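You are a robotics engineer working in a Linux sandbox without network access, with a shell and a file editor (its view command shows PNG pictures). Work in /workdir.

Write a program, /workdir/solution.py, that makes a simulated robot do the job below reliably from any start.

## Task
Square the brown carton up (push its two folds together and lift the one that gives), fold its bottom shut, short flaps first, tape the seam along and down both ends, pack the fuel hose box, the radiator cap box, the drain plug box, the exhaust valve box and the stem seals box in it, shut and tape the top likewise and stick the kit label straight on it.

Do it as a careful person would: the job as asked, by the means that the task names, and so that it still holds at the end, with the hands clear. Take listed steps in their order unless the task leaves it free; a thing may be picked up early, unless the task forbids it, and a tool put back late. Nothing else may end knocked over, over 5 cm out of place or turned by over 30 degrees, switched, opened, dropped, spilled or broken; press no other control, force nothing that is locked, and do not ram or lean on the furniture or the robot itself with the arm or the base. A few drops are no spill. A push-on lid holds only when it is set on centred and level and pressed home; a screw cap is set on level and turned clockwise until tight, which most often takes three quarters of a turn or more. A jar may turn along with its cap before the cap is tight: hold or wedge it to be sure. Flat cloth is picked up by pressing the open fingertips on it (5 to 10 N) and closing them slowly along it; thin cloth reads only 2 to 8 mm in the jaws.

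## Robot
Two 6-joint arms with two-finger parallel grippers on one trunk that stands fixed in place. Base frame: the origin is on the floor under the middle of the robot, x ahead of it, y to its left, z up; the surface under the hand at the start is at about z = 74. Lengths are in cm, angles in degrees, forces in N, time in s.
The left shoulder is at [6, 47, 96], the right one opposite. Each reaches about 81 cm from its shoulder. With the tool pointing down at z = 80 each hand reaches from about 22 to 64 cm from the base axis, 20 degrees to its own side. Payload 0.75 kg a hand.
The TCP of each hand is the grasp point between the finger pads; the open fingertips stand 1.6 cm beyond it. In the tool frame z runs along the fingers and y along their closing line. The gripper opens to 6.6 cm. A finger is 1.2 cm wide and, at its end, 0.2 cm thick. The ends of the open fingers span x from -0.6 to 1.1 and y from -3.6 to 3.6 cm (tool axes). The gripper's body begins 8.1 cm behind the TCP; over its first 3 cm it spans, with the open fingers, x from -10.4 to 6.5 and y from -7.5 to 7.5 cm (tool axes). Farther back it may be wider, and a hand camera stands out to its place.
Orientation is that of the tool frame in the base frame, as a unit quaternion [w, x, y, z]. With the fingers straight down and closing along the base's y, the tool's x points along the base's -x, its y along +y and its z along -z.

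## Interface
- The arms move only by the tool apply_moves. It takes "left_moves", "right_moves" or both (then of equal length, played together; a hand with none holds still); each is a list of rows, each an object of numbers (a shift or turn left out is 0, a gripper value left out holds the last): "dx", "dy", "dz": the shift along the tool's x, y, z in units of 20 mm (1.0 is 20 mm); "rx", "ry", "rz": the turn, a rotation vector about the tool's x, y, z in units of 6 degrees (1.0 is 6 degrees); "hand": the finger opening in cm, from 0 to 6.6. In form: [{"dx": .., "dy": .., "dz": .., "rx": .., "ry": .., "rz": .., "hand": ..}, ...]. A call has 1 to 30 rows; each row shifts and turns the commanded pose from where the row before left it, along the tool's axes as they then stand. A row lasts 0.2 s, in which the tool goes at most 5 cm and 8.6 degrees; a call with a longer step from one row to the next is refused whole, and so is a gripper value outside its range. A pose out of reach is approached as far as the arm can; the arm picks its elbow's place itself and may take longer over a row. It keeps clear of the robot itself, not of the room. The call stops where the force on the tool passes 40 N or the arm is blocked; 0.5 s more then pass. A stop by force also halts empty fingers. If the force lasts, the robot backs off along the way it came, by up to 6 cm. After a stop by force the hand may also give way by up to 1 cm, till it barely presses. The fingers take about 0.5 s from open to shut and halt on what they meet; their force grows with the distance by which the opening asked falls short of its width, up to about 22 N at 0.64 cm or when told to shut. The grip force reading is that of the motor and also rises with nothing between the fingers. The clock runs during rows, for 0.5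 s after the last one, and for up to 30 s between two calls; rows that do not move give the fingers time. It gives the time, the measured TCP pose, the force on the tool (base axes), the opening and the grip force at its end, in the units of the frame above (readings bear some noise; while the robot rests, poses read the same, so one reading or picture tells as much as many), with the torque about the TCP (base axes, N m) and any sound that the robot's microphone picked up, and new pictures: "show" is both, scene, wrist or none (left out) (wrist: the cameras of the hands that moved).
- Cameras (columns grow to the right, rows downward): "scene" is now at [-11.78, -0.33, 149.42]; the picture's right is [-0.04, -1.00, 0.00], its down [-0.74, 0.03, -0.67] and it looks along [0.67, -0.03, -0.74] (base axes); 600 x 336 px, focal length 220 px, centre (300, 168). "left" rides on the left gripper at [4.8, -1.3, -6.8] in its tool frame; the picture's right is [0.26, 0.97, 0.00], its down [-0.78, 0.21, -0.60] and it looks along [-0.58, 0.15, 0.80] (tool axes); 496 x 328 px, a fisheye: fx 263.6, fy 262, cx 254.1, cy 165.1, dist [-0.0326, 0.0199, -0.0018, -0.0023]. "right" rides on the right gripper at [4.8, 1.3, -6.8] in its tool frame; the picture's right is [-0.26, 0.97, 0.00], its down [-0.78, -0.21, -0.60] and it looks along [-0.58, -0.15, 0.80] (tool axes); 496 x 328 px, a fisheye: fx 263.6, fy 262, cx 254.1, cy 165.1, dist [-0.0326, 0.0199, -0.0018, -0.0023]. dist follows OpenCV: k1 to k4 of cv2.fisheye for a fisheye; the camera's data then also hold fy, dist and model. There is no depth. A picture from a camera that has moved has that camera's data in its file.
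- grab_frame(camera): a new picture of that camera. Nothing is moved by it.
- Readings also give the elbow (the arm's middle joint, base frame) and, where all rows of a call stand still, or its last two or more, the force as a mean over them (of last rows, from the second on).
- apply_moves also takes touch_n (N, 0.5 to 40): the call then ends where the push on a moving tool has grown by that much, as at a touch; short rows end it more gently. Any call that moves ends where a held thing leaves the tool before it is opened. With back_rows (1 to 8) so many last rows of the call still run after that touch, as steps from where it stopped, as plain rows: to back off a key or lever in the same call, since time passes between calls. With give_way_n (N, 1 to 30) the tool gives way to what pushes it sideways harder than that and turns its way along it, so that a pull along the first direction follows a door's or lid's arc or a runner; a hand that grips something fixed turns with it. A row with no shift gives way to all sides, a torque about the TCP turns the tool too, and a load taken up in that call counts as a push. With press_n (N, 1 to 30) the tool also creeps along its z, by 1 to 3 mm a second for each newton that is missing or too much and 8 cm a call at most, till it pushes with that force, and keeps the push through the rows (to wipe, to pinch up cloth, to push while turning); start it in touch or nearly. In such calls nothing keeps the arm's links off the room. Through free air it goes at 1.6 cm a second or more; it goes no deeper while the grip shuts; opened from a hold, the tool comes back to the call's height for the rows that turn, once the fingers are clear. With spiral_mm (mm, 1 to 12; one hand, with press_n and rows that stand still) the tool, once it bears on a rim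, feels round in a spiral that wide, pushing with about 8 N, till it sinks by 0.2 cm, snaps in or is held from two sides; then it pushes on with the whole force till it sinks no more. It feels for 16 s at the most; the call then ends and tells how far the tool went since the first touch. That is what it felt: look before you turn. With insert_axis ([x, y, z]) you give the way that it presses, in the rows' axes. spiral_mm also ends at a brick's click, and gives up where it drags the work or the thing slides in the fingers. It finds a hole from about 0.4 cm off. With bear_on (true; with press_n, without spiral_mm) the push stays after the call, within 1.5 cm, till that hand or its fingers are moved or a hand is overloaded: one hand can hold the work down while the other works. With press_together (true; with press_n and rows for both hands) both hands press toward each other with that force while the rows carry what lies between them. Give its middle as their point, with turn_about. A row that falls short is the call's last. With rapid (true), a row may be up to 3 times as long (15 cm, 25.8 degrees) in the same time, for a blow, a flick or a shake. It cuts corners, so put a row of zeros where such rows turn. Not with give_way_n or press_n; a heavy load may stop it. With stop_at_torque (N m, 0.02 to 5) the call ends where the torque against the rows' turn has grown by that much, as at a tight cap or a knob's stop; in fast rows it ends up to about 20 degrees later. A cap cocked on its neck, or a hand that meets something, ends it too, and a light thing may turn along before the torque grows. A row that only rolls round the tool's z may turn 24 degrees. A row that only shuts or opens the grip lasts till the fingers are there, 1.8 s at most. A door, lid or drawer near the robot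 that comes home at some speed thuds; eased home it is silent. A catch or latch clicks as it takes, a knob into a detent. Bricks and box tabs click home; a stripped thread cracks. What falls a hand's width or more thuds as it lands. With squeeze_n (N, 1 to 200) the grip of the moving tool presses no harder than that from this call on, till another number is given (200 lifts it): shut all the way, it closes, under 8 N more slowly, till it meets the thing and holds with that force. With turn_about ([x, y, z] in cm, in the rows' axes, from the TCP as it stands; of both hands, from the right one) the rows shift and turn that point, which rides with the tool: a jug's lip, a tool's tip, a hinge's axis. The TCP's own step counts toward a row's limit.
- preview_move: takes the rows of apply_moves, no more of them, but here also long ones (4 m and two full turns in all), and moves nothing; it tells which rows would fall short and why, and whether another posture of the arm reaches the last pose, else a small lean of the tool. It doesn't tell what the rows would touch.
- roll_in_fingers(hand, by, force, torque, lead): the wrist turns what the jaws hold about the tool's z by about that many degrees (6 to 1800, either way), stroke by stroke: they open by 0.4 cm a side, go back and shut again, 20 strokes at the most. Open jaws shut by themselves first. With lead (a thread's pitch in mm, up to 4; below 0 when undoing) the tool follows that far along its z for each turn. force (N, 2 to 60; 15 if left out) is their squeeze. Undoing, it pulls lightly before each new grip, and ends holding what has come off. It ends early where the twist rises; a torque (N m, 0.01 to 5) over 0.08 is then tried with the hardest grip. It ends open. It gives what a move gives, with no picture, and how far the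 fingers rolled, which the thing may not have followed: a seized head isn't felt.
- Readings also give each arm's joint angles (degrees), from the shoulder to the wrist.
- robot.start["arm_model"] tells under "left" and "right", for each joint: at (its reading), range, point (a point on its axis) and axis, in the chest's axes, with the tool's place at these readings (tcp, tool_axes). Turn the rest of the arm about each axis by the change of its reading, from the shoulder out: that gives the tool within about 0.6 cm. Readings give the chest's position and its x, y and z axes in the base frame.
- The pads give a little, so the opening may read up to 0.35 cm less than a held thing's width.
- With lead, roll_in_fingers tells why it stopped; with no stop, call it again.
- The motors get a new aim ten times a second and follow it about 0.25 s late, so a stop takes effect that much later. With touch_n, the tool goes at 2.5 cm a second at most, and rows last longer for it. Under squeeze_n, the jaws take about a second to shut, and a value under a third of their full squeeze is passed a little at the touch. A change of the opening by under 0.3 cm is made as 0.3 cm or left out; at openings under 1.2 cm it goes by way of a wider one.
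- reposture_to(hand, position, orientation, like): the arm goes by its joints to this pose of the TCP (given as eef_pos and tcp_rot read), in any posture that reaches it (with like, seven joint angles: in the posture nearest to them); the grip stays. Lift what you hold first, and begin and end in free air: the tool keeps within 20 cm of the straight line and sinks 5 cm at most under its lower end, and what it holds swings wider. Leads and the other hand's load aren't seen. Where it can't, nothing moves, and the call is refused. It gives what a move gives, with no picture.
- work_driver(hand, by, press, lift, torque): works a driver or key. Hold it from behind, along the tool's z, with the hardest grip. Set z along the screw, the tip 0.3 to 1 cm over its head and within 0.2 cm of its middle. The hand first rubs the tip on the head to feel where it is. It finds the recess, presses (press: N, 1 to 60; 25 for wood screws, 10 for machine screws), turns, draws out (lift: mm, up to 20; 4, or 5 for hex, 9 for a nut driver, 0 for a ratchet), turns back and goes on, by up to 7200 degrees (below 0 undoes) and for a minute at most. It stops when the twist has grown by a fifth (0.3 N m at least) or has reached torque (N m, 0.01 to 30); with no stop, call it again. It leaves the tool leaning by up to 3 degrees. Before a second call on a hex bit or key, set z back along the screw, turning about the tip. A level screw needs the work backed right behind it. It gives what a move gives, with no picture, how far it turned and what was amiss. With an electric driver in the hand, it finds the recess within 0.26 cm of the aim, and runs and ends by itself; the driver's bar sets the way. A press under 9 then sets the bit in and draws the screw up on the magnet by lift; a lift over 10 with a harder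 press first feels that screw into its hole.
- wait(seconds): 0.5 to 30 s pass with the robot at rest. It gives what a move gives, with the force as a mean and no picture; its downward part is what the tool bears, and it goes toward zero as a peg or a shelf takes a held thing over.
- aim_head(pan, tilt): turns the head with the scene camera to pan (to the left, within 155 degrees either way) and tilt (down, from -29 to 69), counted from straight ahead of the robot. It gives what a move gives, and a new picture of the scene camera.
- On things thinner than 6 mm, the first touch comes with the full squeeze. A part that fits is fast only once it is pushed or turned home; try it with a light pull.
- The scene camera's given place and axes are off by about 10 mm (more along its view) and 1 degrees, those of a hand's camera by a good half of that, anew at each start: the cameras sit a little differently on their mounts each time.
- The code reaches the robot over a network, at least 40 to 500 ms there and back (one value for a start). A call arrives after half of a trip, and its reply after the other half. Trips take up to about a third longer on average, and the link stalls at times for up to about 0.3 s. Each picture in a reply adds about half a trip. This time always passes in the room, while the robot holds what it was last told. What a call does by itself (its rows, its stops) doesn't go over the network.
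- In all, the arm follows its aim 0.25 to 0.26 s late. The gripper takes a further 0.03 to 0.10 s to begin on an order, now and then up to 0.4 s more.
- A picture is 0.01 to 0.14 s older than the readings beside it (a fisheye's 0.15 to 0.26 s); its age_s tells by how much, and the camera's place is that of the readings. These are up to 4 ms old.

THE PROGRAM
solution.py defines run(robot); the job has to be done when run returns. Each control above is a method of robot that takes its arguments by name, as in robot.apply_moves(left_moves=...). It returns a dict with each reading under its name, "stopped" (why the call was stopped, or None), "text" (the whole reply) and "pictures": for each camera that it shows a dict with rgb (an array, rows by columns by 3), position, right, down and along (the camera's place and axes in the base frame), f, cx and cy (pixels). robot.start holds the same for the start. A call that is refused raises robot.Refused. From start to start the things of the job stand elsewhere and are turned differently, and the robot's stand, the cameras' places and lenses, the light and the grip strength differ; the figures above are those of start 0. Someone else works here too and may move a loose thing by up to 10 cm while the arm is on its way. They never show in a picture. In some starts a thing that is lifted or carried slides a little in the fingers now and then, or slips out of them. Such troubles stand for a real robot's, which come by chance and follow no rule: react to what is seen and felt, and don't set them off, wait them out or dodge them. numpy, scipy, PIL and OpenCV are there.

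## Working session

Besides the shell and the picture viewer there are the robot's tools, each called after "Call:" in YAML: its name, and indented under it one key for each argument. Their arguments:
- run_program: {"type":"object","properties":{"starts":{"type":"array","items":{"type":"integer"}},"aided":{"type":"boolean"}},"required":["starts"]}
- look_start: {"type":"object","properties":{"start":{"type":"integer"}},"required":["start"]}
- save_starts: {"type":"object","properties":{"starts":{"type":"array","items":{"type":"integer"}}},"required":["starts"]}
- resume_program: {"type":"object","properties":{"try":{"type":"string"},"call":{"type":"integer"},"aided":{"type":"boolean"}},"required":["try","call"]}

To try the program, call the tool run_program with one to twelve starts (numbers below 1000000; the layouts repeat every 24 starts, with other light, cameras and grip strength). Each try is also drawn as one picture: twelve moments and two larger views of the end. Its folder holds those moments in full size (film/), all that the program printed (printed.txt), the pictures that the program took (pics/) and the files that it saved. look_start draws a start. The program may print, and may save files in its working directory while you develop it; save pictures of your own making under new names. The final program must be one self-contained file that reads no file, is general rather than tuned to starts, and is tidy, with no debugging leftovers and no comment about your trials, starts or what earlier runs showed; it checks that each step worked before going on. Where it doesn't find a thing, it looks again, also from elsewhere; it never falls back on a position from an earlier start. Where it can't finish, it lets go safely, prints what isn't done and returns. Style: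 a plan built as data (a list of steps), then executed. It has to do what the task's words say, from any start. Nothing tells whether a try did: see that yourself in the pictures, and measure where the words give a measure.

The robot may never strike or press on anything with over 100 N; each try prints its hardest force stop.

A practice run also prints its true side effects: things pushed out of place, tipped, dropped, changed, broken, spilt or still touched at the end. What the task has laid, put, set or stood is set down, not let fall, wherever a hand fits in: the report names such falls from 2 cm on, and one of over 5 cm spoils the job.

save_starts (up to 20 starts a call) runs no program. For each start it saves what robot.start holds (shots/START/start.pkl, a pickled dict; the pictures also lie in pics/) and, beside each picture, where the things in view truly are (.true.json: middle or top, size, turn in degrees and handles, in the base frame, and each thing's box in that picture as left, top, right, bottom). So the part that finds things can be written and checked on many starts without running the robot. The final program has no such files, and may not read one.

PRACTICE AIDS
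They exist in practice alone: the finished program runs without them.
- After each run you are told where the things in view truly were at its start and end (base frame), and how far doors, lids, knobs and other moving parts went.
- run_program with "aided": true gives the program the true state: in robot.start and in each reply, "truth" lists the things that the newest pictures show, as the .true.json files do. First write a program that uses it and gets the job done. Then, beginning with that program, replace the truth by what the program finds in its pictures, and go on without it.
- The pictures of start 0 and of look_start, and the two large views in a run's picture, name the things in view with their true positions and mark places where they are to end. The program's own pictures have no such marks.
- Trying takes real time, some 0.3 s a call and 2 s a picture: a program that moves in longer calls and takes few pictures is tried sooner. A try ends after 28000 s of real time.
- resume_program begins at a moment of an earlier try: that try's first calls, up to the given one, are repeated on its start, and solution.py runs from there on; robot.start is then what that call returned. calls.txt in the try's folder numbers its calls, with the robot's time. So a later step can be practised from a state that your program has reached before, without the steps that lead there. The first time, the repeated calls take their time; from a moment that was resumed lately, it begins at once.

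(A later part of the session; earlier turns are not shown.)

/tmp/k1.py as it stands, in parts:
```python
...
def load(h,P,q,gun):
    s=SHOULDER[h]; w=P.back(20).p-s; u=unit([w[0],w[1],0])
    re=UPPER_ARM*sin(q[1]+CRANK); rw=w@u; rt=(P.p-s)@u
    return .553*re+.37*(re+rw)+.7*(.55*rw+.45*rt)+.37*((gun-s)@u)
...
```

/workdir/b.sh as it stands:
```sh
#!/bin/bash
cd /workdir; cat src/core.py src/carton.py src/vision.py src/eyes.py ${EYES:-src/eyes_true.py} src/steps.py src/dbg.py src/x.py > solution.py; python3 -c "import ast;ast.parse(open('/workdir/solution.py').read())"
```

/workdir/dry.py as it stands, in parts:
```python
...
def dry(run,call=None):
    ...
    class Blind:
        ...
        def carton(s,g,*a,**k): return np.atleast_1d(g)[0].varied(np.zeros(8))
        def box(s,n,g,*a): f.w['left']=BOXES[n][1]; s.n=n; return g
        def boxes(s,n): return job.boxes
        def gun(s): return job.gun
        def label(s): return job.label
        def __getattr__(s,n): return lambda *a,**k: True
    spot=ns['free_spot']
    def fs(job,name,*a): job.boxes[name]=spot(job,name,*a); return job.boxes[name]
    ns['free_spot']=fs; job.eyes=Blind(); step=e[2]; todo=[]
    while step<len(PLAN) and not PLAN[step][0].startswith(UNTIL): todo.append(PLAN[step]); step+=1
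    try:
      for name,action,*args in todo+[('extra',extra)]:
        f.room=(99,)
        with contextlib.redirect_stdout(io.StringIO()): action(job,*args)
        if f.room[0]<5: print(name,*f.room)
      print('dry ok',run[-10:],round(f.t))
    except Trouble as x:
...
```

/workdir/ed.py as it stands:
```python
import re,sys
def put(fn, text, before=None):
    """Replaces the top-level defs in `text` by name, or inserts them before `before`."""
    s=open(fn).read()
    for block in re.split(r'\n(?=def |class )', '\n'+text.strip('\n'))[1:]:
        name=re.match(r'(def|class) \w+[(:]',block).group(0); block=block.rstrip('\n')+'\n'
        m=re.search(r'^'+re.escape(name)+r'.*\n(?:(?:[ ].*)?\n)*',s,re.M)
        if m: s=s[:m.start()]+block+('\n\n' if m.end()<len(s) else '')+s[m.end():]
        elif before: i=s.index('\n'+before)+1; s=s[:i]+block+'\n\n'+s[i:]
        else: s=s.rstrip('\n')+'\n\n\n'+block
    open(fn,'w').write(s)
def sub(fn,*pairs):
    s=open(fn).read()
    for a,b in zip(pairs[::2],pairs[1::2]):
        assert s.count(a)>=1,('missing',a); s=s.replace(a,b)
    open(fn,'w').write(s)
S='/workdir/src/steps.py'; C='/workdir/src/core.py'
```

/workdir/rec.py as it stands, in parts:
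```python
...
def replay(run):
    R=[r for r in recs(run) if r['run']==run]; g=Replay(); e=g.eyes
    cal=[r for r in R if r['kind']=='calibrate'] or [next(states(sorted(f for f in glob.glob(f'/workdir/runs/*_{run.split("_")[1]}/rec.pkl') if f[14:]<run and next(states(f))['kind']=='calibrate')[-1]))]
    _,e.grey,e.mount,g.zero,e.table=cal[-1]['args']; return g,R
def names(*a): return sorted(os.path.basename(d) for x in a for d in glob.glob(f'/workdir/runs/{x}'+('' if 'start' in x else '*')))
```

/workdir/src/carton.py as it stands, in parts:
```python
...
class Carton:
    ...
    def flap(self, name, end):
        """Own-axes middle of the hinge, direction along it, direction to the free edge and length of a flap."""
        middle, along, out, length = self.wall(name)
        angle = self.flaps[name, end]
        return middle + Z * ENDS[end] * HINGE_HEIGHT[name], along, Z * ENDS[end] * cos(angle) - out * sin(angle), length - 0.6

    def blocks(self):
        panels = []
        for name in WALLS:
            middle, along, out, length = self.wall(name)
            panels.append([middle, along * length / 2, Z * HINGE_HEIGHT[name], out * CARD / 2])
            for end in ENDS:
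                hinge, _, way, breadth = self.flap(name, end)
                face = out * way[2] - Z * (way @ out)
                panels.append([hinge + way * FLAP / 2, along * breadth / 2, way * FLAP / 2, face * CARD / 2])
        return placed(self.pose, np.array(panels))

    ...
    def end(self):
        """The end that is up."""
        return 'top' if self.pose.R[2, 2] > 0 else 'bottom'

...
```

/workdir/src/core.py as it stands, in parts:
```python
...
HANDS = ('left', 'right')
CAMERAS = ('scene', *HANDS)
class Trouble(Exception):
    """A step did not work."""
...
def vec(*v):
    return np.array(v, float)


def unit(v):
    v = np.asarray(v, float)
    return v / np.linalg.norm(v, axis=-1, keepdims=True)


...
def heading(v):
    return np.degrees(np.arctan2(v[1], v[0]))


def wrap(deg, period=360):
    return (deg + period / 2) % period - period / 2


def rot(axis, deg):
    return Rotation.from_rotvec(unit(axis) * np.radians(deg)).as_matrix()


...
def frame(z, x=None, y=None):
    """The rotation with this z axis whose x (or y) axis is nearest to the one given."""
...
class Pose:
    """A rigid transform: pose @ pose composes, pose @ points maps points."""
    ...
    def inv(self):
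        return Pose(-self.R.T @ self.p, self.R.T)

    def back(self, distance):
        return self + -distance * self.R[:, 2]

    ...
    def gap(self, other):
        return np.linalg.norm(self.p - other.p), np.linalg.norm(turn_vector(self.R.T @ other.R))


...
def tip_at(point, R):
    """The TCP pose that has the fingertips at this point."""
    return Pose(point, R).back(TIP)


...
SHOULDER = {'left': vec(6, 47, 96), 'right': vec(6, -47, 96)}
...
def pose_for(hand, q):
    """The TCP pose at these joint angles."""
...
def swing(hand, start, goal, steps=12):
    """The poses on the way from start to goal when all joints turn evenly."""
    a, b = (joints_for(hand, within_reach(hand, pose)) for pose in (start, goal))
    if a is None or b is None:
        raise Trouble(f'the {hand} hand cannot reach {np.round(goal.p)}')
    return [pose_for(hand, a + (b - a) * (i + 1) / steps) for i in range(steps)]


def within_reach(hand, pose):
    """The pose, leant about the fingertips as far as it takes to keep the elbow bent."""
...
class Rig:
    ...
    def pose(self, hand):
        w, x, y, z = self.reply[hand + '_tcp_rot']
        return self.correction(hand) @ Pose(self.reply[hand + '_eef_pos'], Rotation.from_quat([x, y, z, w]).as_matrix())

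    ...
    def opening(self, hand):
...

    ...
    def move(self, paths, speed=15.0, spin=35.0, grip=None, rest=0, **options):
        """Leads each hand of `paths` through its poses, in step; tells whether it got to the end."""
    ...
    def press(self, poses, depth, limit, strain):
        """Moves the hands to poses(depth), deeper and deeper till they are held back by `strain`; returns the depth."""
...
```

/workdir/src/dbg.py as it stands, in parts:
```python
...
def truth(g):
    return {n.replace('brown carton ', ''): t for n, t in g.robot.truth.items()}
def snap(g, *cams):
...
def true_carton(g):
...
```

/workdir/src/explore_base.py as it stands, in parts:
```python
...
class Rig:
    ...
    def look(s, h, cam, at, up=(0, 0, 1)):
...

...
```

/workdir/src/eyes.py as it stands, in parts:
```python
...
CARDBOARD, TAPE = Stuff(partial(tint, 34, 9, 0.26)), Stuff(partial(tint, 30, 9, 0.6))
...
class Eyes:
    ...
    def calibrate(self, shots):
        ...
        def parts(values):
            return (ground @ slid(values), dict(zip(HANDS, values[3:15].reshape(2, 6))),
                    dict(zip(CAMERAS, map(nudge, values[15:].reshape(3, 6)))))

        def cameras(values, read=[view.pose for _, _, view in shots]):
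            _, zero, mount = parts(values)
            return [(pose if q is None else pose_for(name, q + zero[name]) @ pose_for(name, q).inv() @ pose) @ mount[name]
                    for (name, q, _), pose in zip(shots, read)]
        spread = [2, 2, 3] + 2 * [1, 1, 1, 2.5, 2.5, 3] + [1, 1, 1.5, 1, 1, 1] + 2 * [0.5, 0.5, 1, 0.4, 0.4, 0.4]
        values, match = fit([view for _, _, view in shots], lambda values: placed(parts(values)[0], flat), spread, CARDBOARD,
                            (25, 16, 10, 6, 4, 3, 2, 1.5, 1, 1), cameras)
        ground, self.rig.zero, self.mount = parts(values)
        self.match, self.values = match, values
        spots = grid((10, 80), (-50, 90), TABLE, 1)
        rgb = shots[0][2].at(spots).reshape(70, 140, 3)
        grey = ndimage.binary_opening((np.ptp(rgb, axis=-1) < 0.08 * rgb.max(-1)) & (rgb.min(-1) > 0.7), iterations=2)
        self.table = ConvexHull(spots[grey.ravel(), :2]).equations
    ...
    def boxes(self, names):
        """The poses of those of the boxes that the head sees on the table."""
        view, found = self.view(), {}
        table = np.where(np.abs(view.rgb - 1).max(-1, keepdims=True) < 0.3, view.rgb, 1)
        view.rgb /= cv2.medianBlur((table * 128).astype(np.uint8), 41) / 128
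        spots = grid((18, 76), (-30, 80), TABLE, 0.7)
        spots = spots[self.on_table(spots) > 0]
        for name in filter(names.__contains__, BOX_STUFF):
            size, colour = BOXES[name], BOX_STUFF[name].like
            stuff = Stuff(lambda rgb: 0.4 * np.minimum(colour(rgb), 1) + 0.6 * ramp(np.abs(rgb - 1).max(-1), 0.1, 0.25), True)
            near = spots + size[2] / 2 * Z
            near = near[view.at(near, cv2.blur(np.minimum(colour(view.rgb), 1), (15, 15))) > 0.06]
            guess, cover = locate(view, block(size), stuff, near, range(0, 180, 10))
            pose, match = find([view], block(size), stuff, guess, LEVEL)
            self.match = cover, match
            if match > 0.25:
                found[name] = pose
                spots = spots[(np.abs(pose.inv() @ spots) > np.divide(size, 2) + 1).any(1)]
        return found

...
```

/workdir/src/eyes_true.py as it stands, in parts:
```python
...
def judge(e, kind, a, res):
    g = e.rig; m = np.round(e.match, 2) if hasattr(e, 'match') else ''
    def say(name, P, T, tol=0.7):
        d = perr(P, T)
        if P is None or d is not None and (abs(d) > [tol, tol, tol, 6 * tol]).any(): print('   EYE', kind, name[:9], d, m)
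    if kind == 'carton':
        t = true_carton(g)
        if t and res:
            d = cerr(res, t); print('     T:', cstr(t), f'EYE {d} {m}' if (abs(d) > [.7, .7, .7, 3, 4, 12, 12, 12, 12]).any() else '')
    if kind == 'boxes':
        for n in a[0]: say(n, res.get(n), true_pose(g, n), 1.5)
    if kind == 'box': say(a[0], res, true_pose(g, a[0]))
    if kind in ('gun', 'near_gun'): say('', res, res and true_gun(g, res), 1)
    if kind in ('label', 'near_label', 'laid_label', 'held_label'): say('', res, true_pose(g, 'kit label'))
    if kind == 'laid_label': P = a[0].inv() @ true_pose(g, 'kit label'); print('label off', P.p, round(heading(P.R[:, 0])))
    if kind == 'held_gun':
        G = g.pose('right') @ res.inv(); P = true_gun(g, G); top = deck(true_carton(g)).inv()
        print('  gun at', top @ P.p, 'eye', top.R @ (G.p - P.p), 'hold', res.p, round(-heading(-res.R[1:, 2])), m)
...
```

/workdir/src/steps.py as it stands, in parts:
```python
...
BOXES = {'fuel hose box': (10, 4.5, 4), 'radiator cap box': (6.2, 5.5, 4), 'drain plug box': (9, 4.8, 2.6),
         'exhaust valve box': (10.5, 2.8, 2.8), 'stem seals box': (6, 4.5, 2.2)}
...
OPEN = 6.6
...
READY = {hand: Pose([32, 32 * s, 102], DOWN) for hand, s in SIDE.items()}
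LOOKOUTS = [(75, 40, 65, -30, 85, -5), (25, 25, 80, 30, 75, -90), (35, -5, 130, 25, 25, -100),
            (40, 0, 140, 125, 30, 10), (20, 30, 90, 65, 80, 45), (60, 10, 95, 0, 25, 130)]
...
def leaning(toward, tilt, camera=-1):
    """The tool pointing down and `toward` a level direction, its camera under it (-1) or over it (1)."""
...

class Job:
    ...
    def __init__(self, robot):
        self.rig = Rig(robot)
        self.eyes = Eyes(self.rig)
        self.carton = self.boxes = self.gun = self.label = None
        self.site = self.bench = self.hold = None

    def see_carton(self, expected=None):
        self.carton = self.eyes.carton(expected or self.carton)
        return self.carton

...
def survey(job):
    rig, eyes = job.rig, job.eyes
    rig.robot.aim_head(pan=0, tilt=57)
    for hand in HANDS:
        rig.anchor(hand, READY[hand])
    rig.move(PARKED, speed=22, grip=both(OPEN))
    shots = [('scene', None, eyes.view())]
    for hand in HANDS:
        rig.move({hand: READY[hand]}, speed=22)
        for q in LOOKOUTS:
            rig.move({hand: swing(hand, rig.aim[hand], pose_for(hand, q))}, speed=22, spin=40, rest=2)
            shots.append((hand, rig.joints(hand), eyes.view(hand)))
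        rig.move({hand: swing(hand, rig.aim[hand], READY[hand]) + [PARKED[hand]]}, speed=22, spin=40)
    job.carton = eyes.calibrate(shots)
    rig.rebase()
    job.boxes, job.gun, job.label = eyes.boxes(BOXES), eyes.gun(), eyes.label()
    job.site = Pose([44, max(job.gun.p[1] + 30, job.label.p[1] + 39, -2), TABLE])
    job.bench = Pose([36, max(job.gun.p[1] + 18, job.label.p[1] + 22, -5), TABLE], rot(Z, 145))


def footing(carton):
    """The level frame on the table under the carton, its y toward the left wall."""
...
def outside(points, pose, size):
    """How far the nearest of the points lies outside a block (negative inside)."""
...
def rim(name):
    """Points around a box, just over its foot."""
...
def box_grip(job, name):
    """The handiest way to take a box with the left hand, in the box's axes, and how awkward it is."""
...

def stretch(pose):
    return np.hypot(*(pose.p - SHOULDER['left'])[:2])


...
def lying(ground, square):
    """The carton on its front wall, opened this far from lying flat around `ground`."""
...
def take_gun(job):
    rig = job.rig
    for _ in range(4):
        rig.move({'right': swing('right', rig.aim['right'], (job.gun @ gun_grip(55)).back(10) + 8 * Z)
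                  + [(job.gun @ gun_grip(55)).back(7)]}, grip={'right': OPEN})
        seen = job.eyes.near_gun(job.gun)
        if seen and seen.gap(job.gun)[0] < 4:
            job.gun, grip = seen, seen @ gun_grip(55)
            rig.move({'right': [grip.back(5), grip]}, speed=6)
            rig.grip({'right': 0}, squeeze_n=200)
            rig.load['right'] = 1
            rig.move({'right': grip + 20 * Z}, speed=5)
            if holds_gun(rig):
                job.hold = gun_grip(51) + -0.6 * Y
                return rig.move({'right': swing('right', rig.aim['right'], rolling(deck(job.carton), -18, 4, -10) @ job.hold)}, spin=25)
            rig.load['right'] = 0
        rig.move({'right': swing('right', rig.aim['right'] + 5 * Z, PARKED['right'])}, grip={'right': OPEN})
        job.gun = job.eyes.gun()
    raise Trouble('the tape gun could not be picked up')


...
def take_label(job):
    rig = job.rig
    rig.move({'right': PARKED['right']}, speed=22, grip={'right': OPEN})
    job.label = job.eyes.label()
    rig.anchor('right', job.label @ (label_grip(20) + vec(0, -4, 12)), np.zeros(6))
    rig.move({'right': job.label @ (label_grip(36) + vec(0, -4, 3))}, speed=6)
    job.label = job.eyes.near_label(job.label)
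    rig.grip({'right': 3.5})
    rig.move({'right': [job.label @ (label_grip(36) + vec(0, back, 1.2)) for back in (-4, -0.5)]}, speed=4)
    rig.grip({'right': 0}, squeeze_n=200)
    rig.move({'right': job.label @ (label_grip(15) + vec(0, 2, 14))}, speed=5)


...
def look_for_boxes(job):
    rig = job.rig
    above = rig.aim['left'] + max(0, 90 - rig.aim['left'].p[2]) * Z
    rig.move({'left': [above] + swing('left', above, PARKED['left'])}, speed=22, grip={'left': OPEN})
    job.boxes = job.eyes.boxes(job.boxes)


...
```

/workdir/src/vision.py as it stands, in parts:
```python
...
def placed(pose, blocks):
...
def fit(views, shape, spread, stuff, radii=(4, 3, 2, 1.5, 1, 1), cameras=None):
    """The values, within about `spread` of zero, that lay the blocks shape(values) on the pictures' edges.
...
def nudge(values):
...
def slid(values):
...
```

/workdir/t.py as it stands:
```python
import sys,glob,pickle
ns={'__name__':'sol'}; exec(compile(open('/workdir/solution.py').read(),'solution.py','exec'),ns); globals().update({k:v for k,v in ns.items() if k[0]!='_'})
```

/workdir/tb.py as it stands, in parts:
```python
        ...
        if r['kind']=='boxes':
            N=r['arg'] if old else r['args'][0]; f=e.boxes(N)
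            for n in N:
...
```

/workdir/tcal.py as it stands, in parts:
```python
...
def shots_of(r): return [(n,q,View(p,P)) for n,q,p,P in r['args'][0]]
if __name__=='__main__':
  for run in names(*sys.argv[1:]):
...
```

View /workdir/v/a.png

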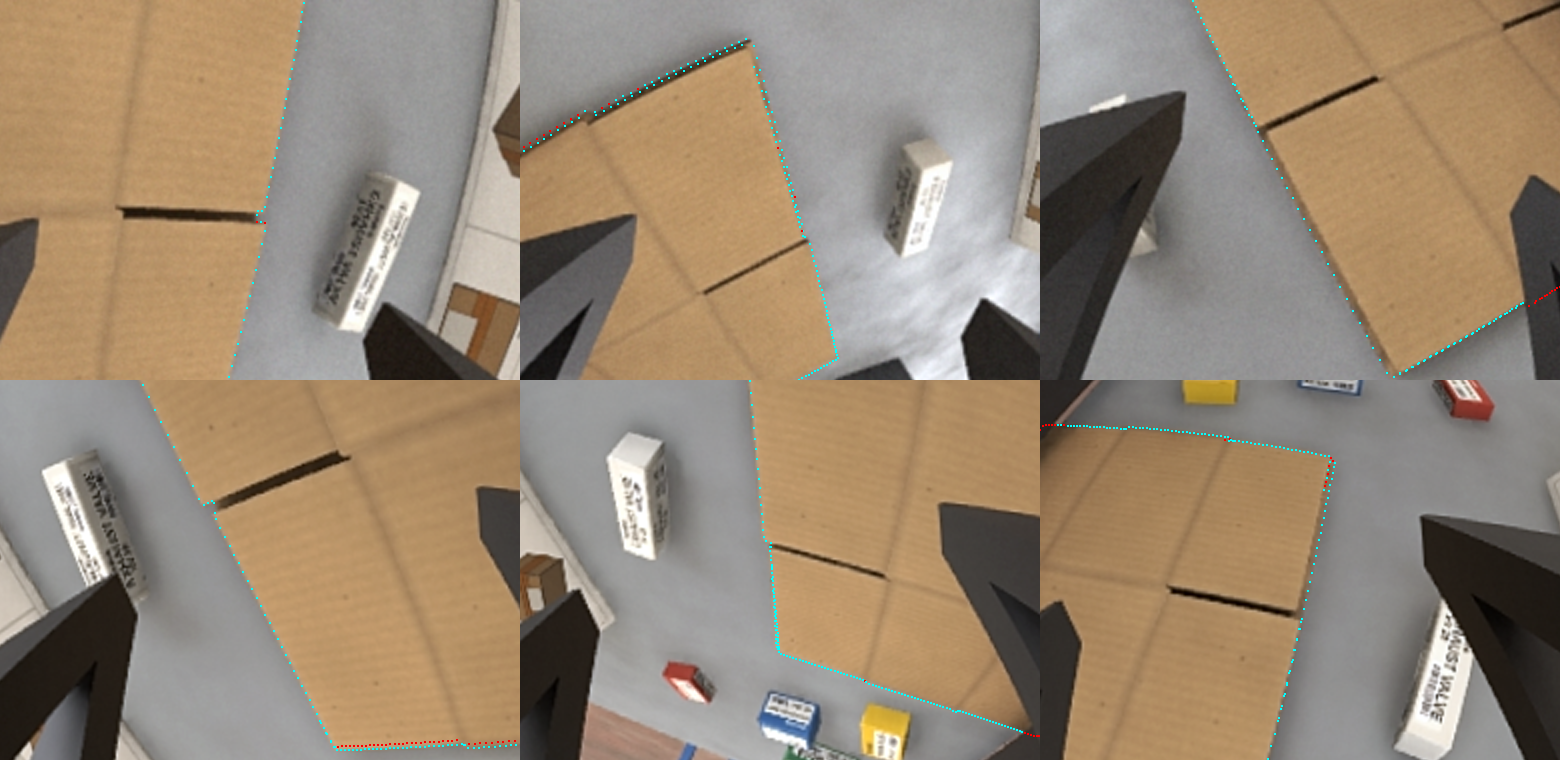

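```bash
cd /workdir && python3 - <<'E'
from ed import *
sub('src/carton.py',"along * length / 2, Z","along * (length + 0.2) / 2, Z","length - 0.6","length - 0.45")
E
./b.sh; cat > t3.py <<'E'
from tcal import *
for run in names('083'):
  for tag,csp,ssp in (('free',2,1e-3),('true',.03,1e-3),('true+sh',.03,1)):
    g,R=replay(run); r=R[0]; shots=shots_of(r); c=true_carton(r['truth']); _,grey,mount,zero,_=r['args']
    for n,q,v in shots: v.rgb/=grey[n]
    read=[v.pose for _,_,v in shots]; G=footing(c); B=lying(Pose(),2).blocks()
    def cams(x): return [(P if q is None else pose_for(n,q+x[3:15].reshape(2,6)[HANDS.index(n)])@pose_for(n,q).inv()@P+x[33:].reshape(2,3)[HANDS.index(n)])@nudge(x[15:33].reshape(3,6)[CAMERAS.index(n)]) for (n,q,_),P in zip(shots,read)]
    sp=[csp,csp,csp*4]+2*[1,.7,.7,2.5,2.5,3]+[1,1,1.5,1,1,1]+2*[.5,.5,1,.4,.4,.4]+[ssp]*6
    x,m=fit([v for _,_,v in shots],lambda x:placed(G@slid(x),B),sp,CARDBOARD,(25,12,6,3,2,1.5,1,1,.7,.7),cams)
    print(run,tag,'%.3f'%m,x[:3],x[3:15],x[33:] if ssp==1 else '')
E
python3 t3.py
```

```text
083_start0 free 0.342 [ 0.88 -0.12 -0.13] [ 0.35  0.12 -0.14 -1.02 -2.4  -1.03 -0.61  0.01 -0.16  1.54 -2.2   5.14] 
083_start0 true 0.309 [ 0.01 -0.   -0.02] [ 0.93  0.35  0.14 -0.98 -2.31 -0.32 -0.03 -0.43  0.5   1.41 -2.19  5.81] 
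083_start0 true+sh 0.343 [ 0. -0.  0.] [ 0.24  0.21 -0.16 -1.03 -2.41 -1.01 -0.47  0.2  -0.22  1.52 -2.21  5.17] [-0.98  0.01  0.07 -0.76  0.05  0.13]
083_start1 free 0.400 [-0.06  0.17  0.39] [ 0.5   0.29  0.01 -2.87  0.91  2.64  0.17  0.27 -0.49  0.53 -0.04  3.65] 
083_start1 true 0.394 [-0.01  0.01  0.15] [ 0.55  0.3  -0.09 -2.87  0.88  2.51  0.02  0.28 -0.44  0.54 -0.03  3.7 ] 
083_start1 true+sh 0.399 [ 0.   -0.    0.03] [ 0.83  0.35  0.   -2.88  0.9   2.62 -0.18  0.09 -0.4   0.53 -0.04  3.67] [ 0.37  0.02  0.05 -0.19  0.05 -0.11]
083_start2 free 0.453 [ 0.18 -0.21 -0.25] [ 1.02  0.07 -0.05 -1.93 -1.42  0.95 -0.25  0.29 -0.3  -0.12  0.53 -4.27] 
083_start2 true 0.443 [ 0.02 -0.02 -0.05] [ 1.    0.04  0.12 -1.91 -1.38  1.14 -0.01  0.27 -0.32 -0.13  0.52 -4.25] 
083_start2 true+sh 0.454 [ 0.   -0.    0.01] [ 0.68 -0.11  0.03 -1.92 -1.41  0.91 -0.03  0.17 -0.24 -0.12  0.53 -4.29] [-0.45  0.01 -0.14  0.01  0.07 -0.08]
083_start3 free 0.380 [0.47 0.22 0.44] [-0.85 -0.18  0.33  0.18  0.63  1.59 -0.64  0.12 -0.32  2.8  -1.21 -1.89] 
083_start3 true 0.361 [0.01 0.   0.05] [-0.41 -0.19  0.31  0.18  0.63  1.6  -0.62  0.16 -0.02  2.81 -1.17 -1.5 ] 
083_start3 true+sh 0.383 [ 0.   -0.    0.02] [-0.26  0.03  0.23  0.18  0.6   1.7  -0.95  0.15 -0.33  2.8  -1.23 -1.81] [ 0.14  0.07  0.18 -0.61 -0.16  0.04]
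```

```bash
cd /workdir && cat > lay2.py <<'E'
from rec import *
import json
def layout(s):
    T={}
    for f in glob.glob(f'shots/{s}/pics/*.true.json'):
        d=json.load(open(f)); d=d if isinstance(d,list) else d.get('things',d)
        for t in d: T[t['name'].replace('brown carton ','')]=t
    return T
if __name__=='__main__':
  for s in range(24):
    T=layout(s); job=types.SimpleNamespace(boxes={n:Pose(T[n]['centre'],rot(Z,T[n]['yaw'])) for n in BOXES if n in T}); c=true_carton(T); o=[]
    for n,b in job.boxes.items():
        cost,g=box_grip(job,n)
        if cost>3 or stretch(b)>60: o.append(f"{n[:4]}({b.p[0]:.0f},{b.p[1]:.0f},{wrap(heading(b.R[:,0])-heading(b.p-SHOULDER['left']),180):.0f}) s{stretch(b):.0f} c{cost:.0f}")
    print(s,len(job.boxes),c and c.pose.p[:2].round(),'L',T.get('leaflet',{}).get('centre',[0,0])[:2],*o)
E
python3 lay2.py
```

```text
0 5 [29. -5.] L [0, 0] exha(51,-2,-49) s67 c7
1 5 [ 43. -13.] L [0, 0]
2 5 [46. -5.] L [0, 0]
3 5 [41. -8.] L [0, 0] drai(61,11,-74) s66 c20
4 5 [45. -7.] L [0, 0]
5 5 [38. -0.] L [0, 0]
6 5 [ 44. -10.] L [0, 0] drai(62,19,-36) s63 c2 stem(42,39,86) s37 c11
7 5 [42. -2.] L [0, 0]
8 5 [48. -7.] L [0, 0] exha(64,31,-50) s61 c2 stem(68,15,-66) s70 cinf
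9 5 [48. -9.] L [0, 0] drai(62,19,-82) s62 c5
10 5 [ 38. -10.] L [0, 0]
11 5 [40. -3.] L [0, 0] exha(64,26,80) s62 c6
12 5 [36.  1.] L [0, 0]
13 5 [46. -9.] L [0, 0]
14 5 [44.  5.] L [0, 0] drai(65,34,-14) s60 c1
15 5 [ 32. -10.] L [0, 0] fuel(52,-8,-69) s72 cinf exha(62,17,31) s64 c3
16 5 [47.  5.] L [0, 0] exha(66,18,-61) s67 c10
17 5 [44. -0.] L [0, 0]
18 5 [ 40. -12.] L [0, 0]
19 5 [38. -0.] L [0, 0] fuel(59,12,-62) s63 c8
20 5 [44. -0.] L [0, 0]
21 5 [ 44. -10.] L [0, 0]
22 5 [35. -2.] L [0, 0] exha(57,7,-51) s64 c3
23 5 [33.  5.] L [0, 0]
```

```bash
cd /workdir && python3 - <<'E'
from ed import *
put(S,'''
def hover(job, name, pose):
    """Looks at a box with the left hand's camera, from behind a pose; tells whether it is where it was taken to be."""
    rig, planned = job.rig, job.boxes[name]
    rig.move({'left': swing('left', rig.aim['left'], pose @ Pose([3, 0, -6]) + 3 * Z)}, grip={'left': OPEN})
    seen = job.eyes.box(name, planned)
    if seen:
        job.boxes[name] = seen
    else:
        look_for_boxes(job)
    return seen and np.less(seen.gap(planned), (2, 15)).all()

def take_box(job, name):
    """Lifts a box off the table; returns the grip on it."""
    rig = job.rig
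    for _ in range(8):
        cost, grip = box_grip(job, name)
        if cost > 3 and stretch(job.boxes[name]) > 58:
            draw_near(job, name)
        elif hover(job, name, job.boxes[name] @ grip):
            at = job.boxes[name] @ grip
            rig.move({'left': at.back(3.5)}, speed=8)
            rig.move({'left': at}, speed=5)
            rig.grip({'left': 0}, squeeze_n=10)
            rig.move({'left': at + 6 * Z}, speed=10)
            if abs(rig.opening('left') - BOXES[name][1]) < 0.5:
                straight = frame(grip.R[:, 2] * vec(1, 0, 1), y=Y * np.sign(grip.R[1, 1]))
                return Pose(straight @ grip.R.T @ grip.p, straight)
            rig.move({'left': at + 2 * Z}, speed=8)
            look_for_boxes(job)
    raise Trouble(f'the {name} could not be picked up')

def draw_near(job, name):
    """Drags a box that stands too far off to be gripped toward the left arm, under the fingertips."""
    rig, box = job.rig, job.boxes[name]
    others = [(job.boxes[other], BOXES[other]) for other in job.boxes if other != name] + [(footing(job.carton), (28, 41, 8))]

    def ease(way):
        swept = np.vstack([box @ rim(name) + share * way for share in np.linspace(0.1, 1, 10)])
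        return min([outside(swept, *other) for other in others] + [2]) - np.linalg.norm(way) / 10
    ways = [length * rot(Z, turn) @ X for length in range(3, 34, 2) for turn in range(60, 220, 10)]
    way = max((way for way in ways if stretch(box + way) < 56), key=ease)
    finger = tip_at(BOXES[name][2] / 2 * Z - BOXES[name][1] / 6 * unit(way), leaning(unit((box.p - SHOULDER['left']) * (1, 1, 0)), 25))
    if hover(job, name, within_reach('left', finger + box.p)):
        at = within_reach('left', finger + job.boxes[name].p)
        rig.move({'left': at + 2 * Z}, grip={'left': 1.5})
        depth = rig.press(lambda depth: {'left': at + -depth * Z}, 0.3, 1.5, 0.6)
        rig.move({'left': at + (way - depth * Z)}, speed=6)
        look_for_boxes(job)

def label_grip(pitch):
    """The hand on the label's free end; the label's axes: origin in its middle, y away from that end."""
    return tip_at([0, -4.1, 0], rot(X, -pitch) @ rot(Z, 15) @ frame(Y, x=-X))
''','def stretch')
sub(S,"    def see_carton(",'''    def search(self, what, look):
        """What look() finds with the head, which turns elsewhere if need be."""
        for pan, tilt in GAZES:
            if (pan, tilt) != GAZES[0]:
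                self.rig.robot.aim_head(pan=pan, tilt=tilt)
            found = look()
            if (pan, tilt) != GAZES[0]:
                self.rig.robot.aim_head(pan=GAZES[0][0], tilt=GAZES[0][1])
            if found:
                return found
        raise Trouble(f'{what} is not to be seen')

    def see_boxes(self):
        self.boxes = self.search('a box', lambda: self.eyes.boxes(list(self.boxes)))

    def see_gun(self):
        self.gun = self.search('the tape gun', self.eyes.gun)

    def see_label(self):
        self.label = self.search('the label', self.eyes.label)

    def see_carton(''',"self.carton = self.boxes = self.gun = self.label = None","self.carton, self.boxes, self.gun, self.label = None, dict.fromkeys(BOXES), None, None",
"    job.boxes, job.gun, job.label = eyes.boxes(BOXES), eyes.gun(), eyes.label()\n","    job.see_boxes()\n    job.see_gun()\n    job.see_label()\n",
"job.gun = job.eyes.gun()","job.see_gun()","job.label = job.eyes.label()","job.see_label()","job.boxes = job.eyes.boxes(job.boxes)","job.see_boxes()",
"LOOKOUTS =","GAZES = [(0, 57), (20, 62), (-20, 52)]\nLOOKOUTS =")
sub('src/eyes.py',"""            if match > 0.25:
                found[name] = pose
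                spots =""","""            if match < 0.15:
                return None
            found[name] = pose
            spots =""","The poses of those of the boxes that the head sees on the table.","The poses of these boxes on the table, if the head sees them all.",
"2 * [1, 1, 1, 2.5, 2.5, 3]","2 * [0.8, 0.5, 0.5, 2.5, 2.5, 3]")
sub('src/eyes_true.py',"say(n, res.get(n)","say(n, (res or {}).get(n)")
sub('tb.py',"f=e.boxes(N)","f=e.boxes(N) or {}")
sub('dry.py',"job.eyes=Blind();","job.eyes=Blind(); job.boxes={n:job.boxes.get(n) or Pose([40,50,76]) for n in (job.boxes if call else BOXES)};",
"def boxes(s,n): return job.boxes","def boxes(s,n):\n            if traceback.extract_stack()[-6].name=='draw_near': job.boxes[s.n]=Pose([50,20,job.boxes[s.n].p[2]])\n            return job.boxes")
E
./b.sh; ./dry.py 083
```

```text
dry ok 083_start0 774
dry ok 083_start1 743
dry ok 083_start2 772
dry ok 083_start3 737
```

```bash
cd /workdir && wc -l src/*.py && cat b.sh && cat show.sh && ./b.sh && ./dry.py 083 2>&1 | tail -5
```

```text
   78 src/carton.py
  308 src/core.py
  144 src/dbg.py
    8 src/e1.py
   28 src/e2.py
   81 src/explore_base.py
  157 src/eyes.py
   51 src/eyes_true.py
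   55 src/gun.py
  684 src/steps.py
  189 src/vision.py
    1 src/x.py
 1784 total
#!/bin/bash
cd /workdir; cat src/core.py src/carton.py src/vision.py src/eyes.py ${EYES:-src/eyes_true.py} src/steps.py src/dbg.py src/x.py > solution.py; python3 -c "import ast;ast.parse(open('/workdir/solution.py').read())"
#!/bin/bash
# show.sh [n pictures] [cols] [grep]: print the last run(s) and make a montage of the last pictures of each
N=$(ls runs | tail -1 | cut -d_ -f1)
for R in runs/${N}_*; do echo "== $R"; cut -c1-170 $R/printed.txt | sed 's/ *$//; s/  */ /g; s/\[ /[/g' | grep -v '^$' | grep -v '^END\|^resumed' | grep -E "${3:-.}" | tail -${L:-45}; done
python3 - "$N" "${1:-8}" "${2:-4}" <<'PY'
import sys,glob
from PIL import Image,ImageDraw
n,cols=int(sys.argv[2]),int(sys.argv[3]); ims=[]
for R in sorted(glob.glob(f'runs/{sys.argv[1]}_*')):
  for f in sorted(glob.glob(R+'/pics/*.png'))[-n:] if n else []:
    im=Image.open(f).convert('RGB')
    im=im.crop((160,40,440,225)).resize((400,264),Image.LANCZOS) if 'scene' in f else im.rotate(180).resize((400,264),Image.LANCZOS)
    ImageDraw.Draw(im).text((3,3),f[5:],fill=(255,255,0)); ims.append(im)
if ims:
    W=Image.new('RGB',(400*min(cols,len(ims)),264*((len(ims)+cols-1)//cols)))
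    for i,im in enumerate(ims): W.paste(im,((i%cols)*400,(i//cols)*264))
    W.save('v/a.png')
PY
dry ok 083_start0 774
dry ok 083_start1 743
dry ok 083_start2 772
dry ok 083_start3 737
```

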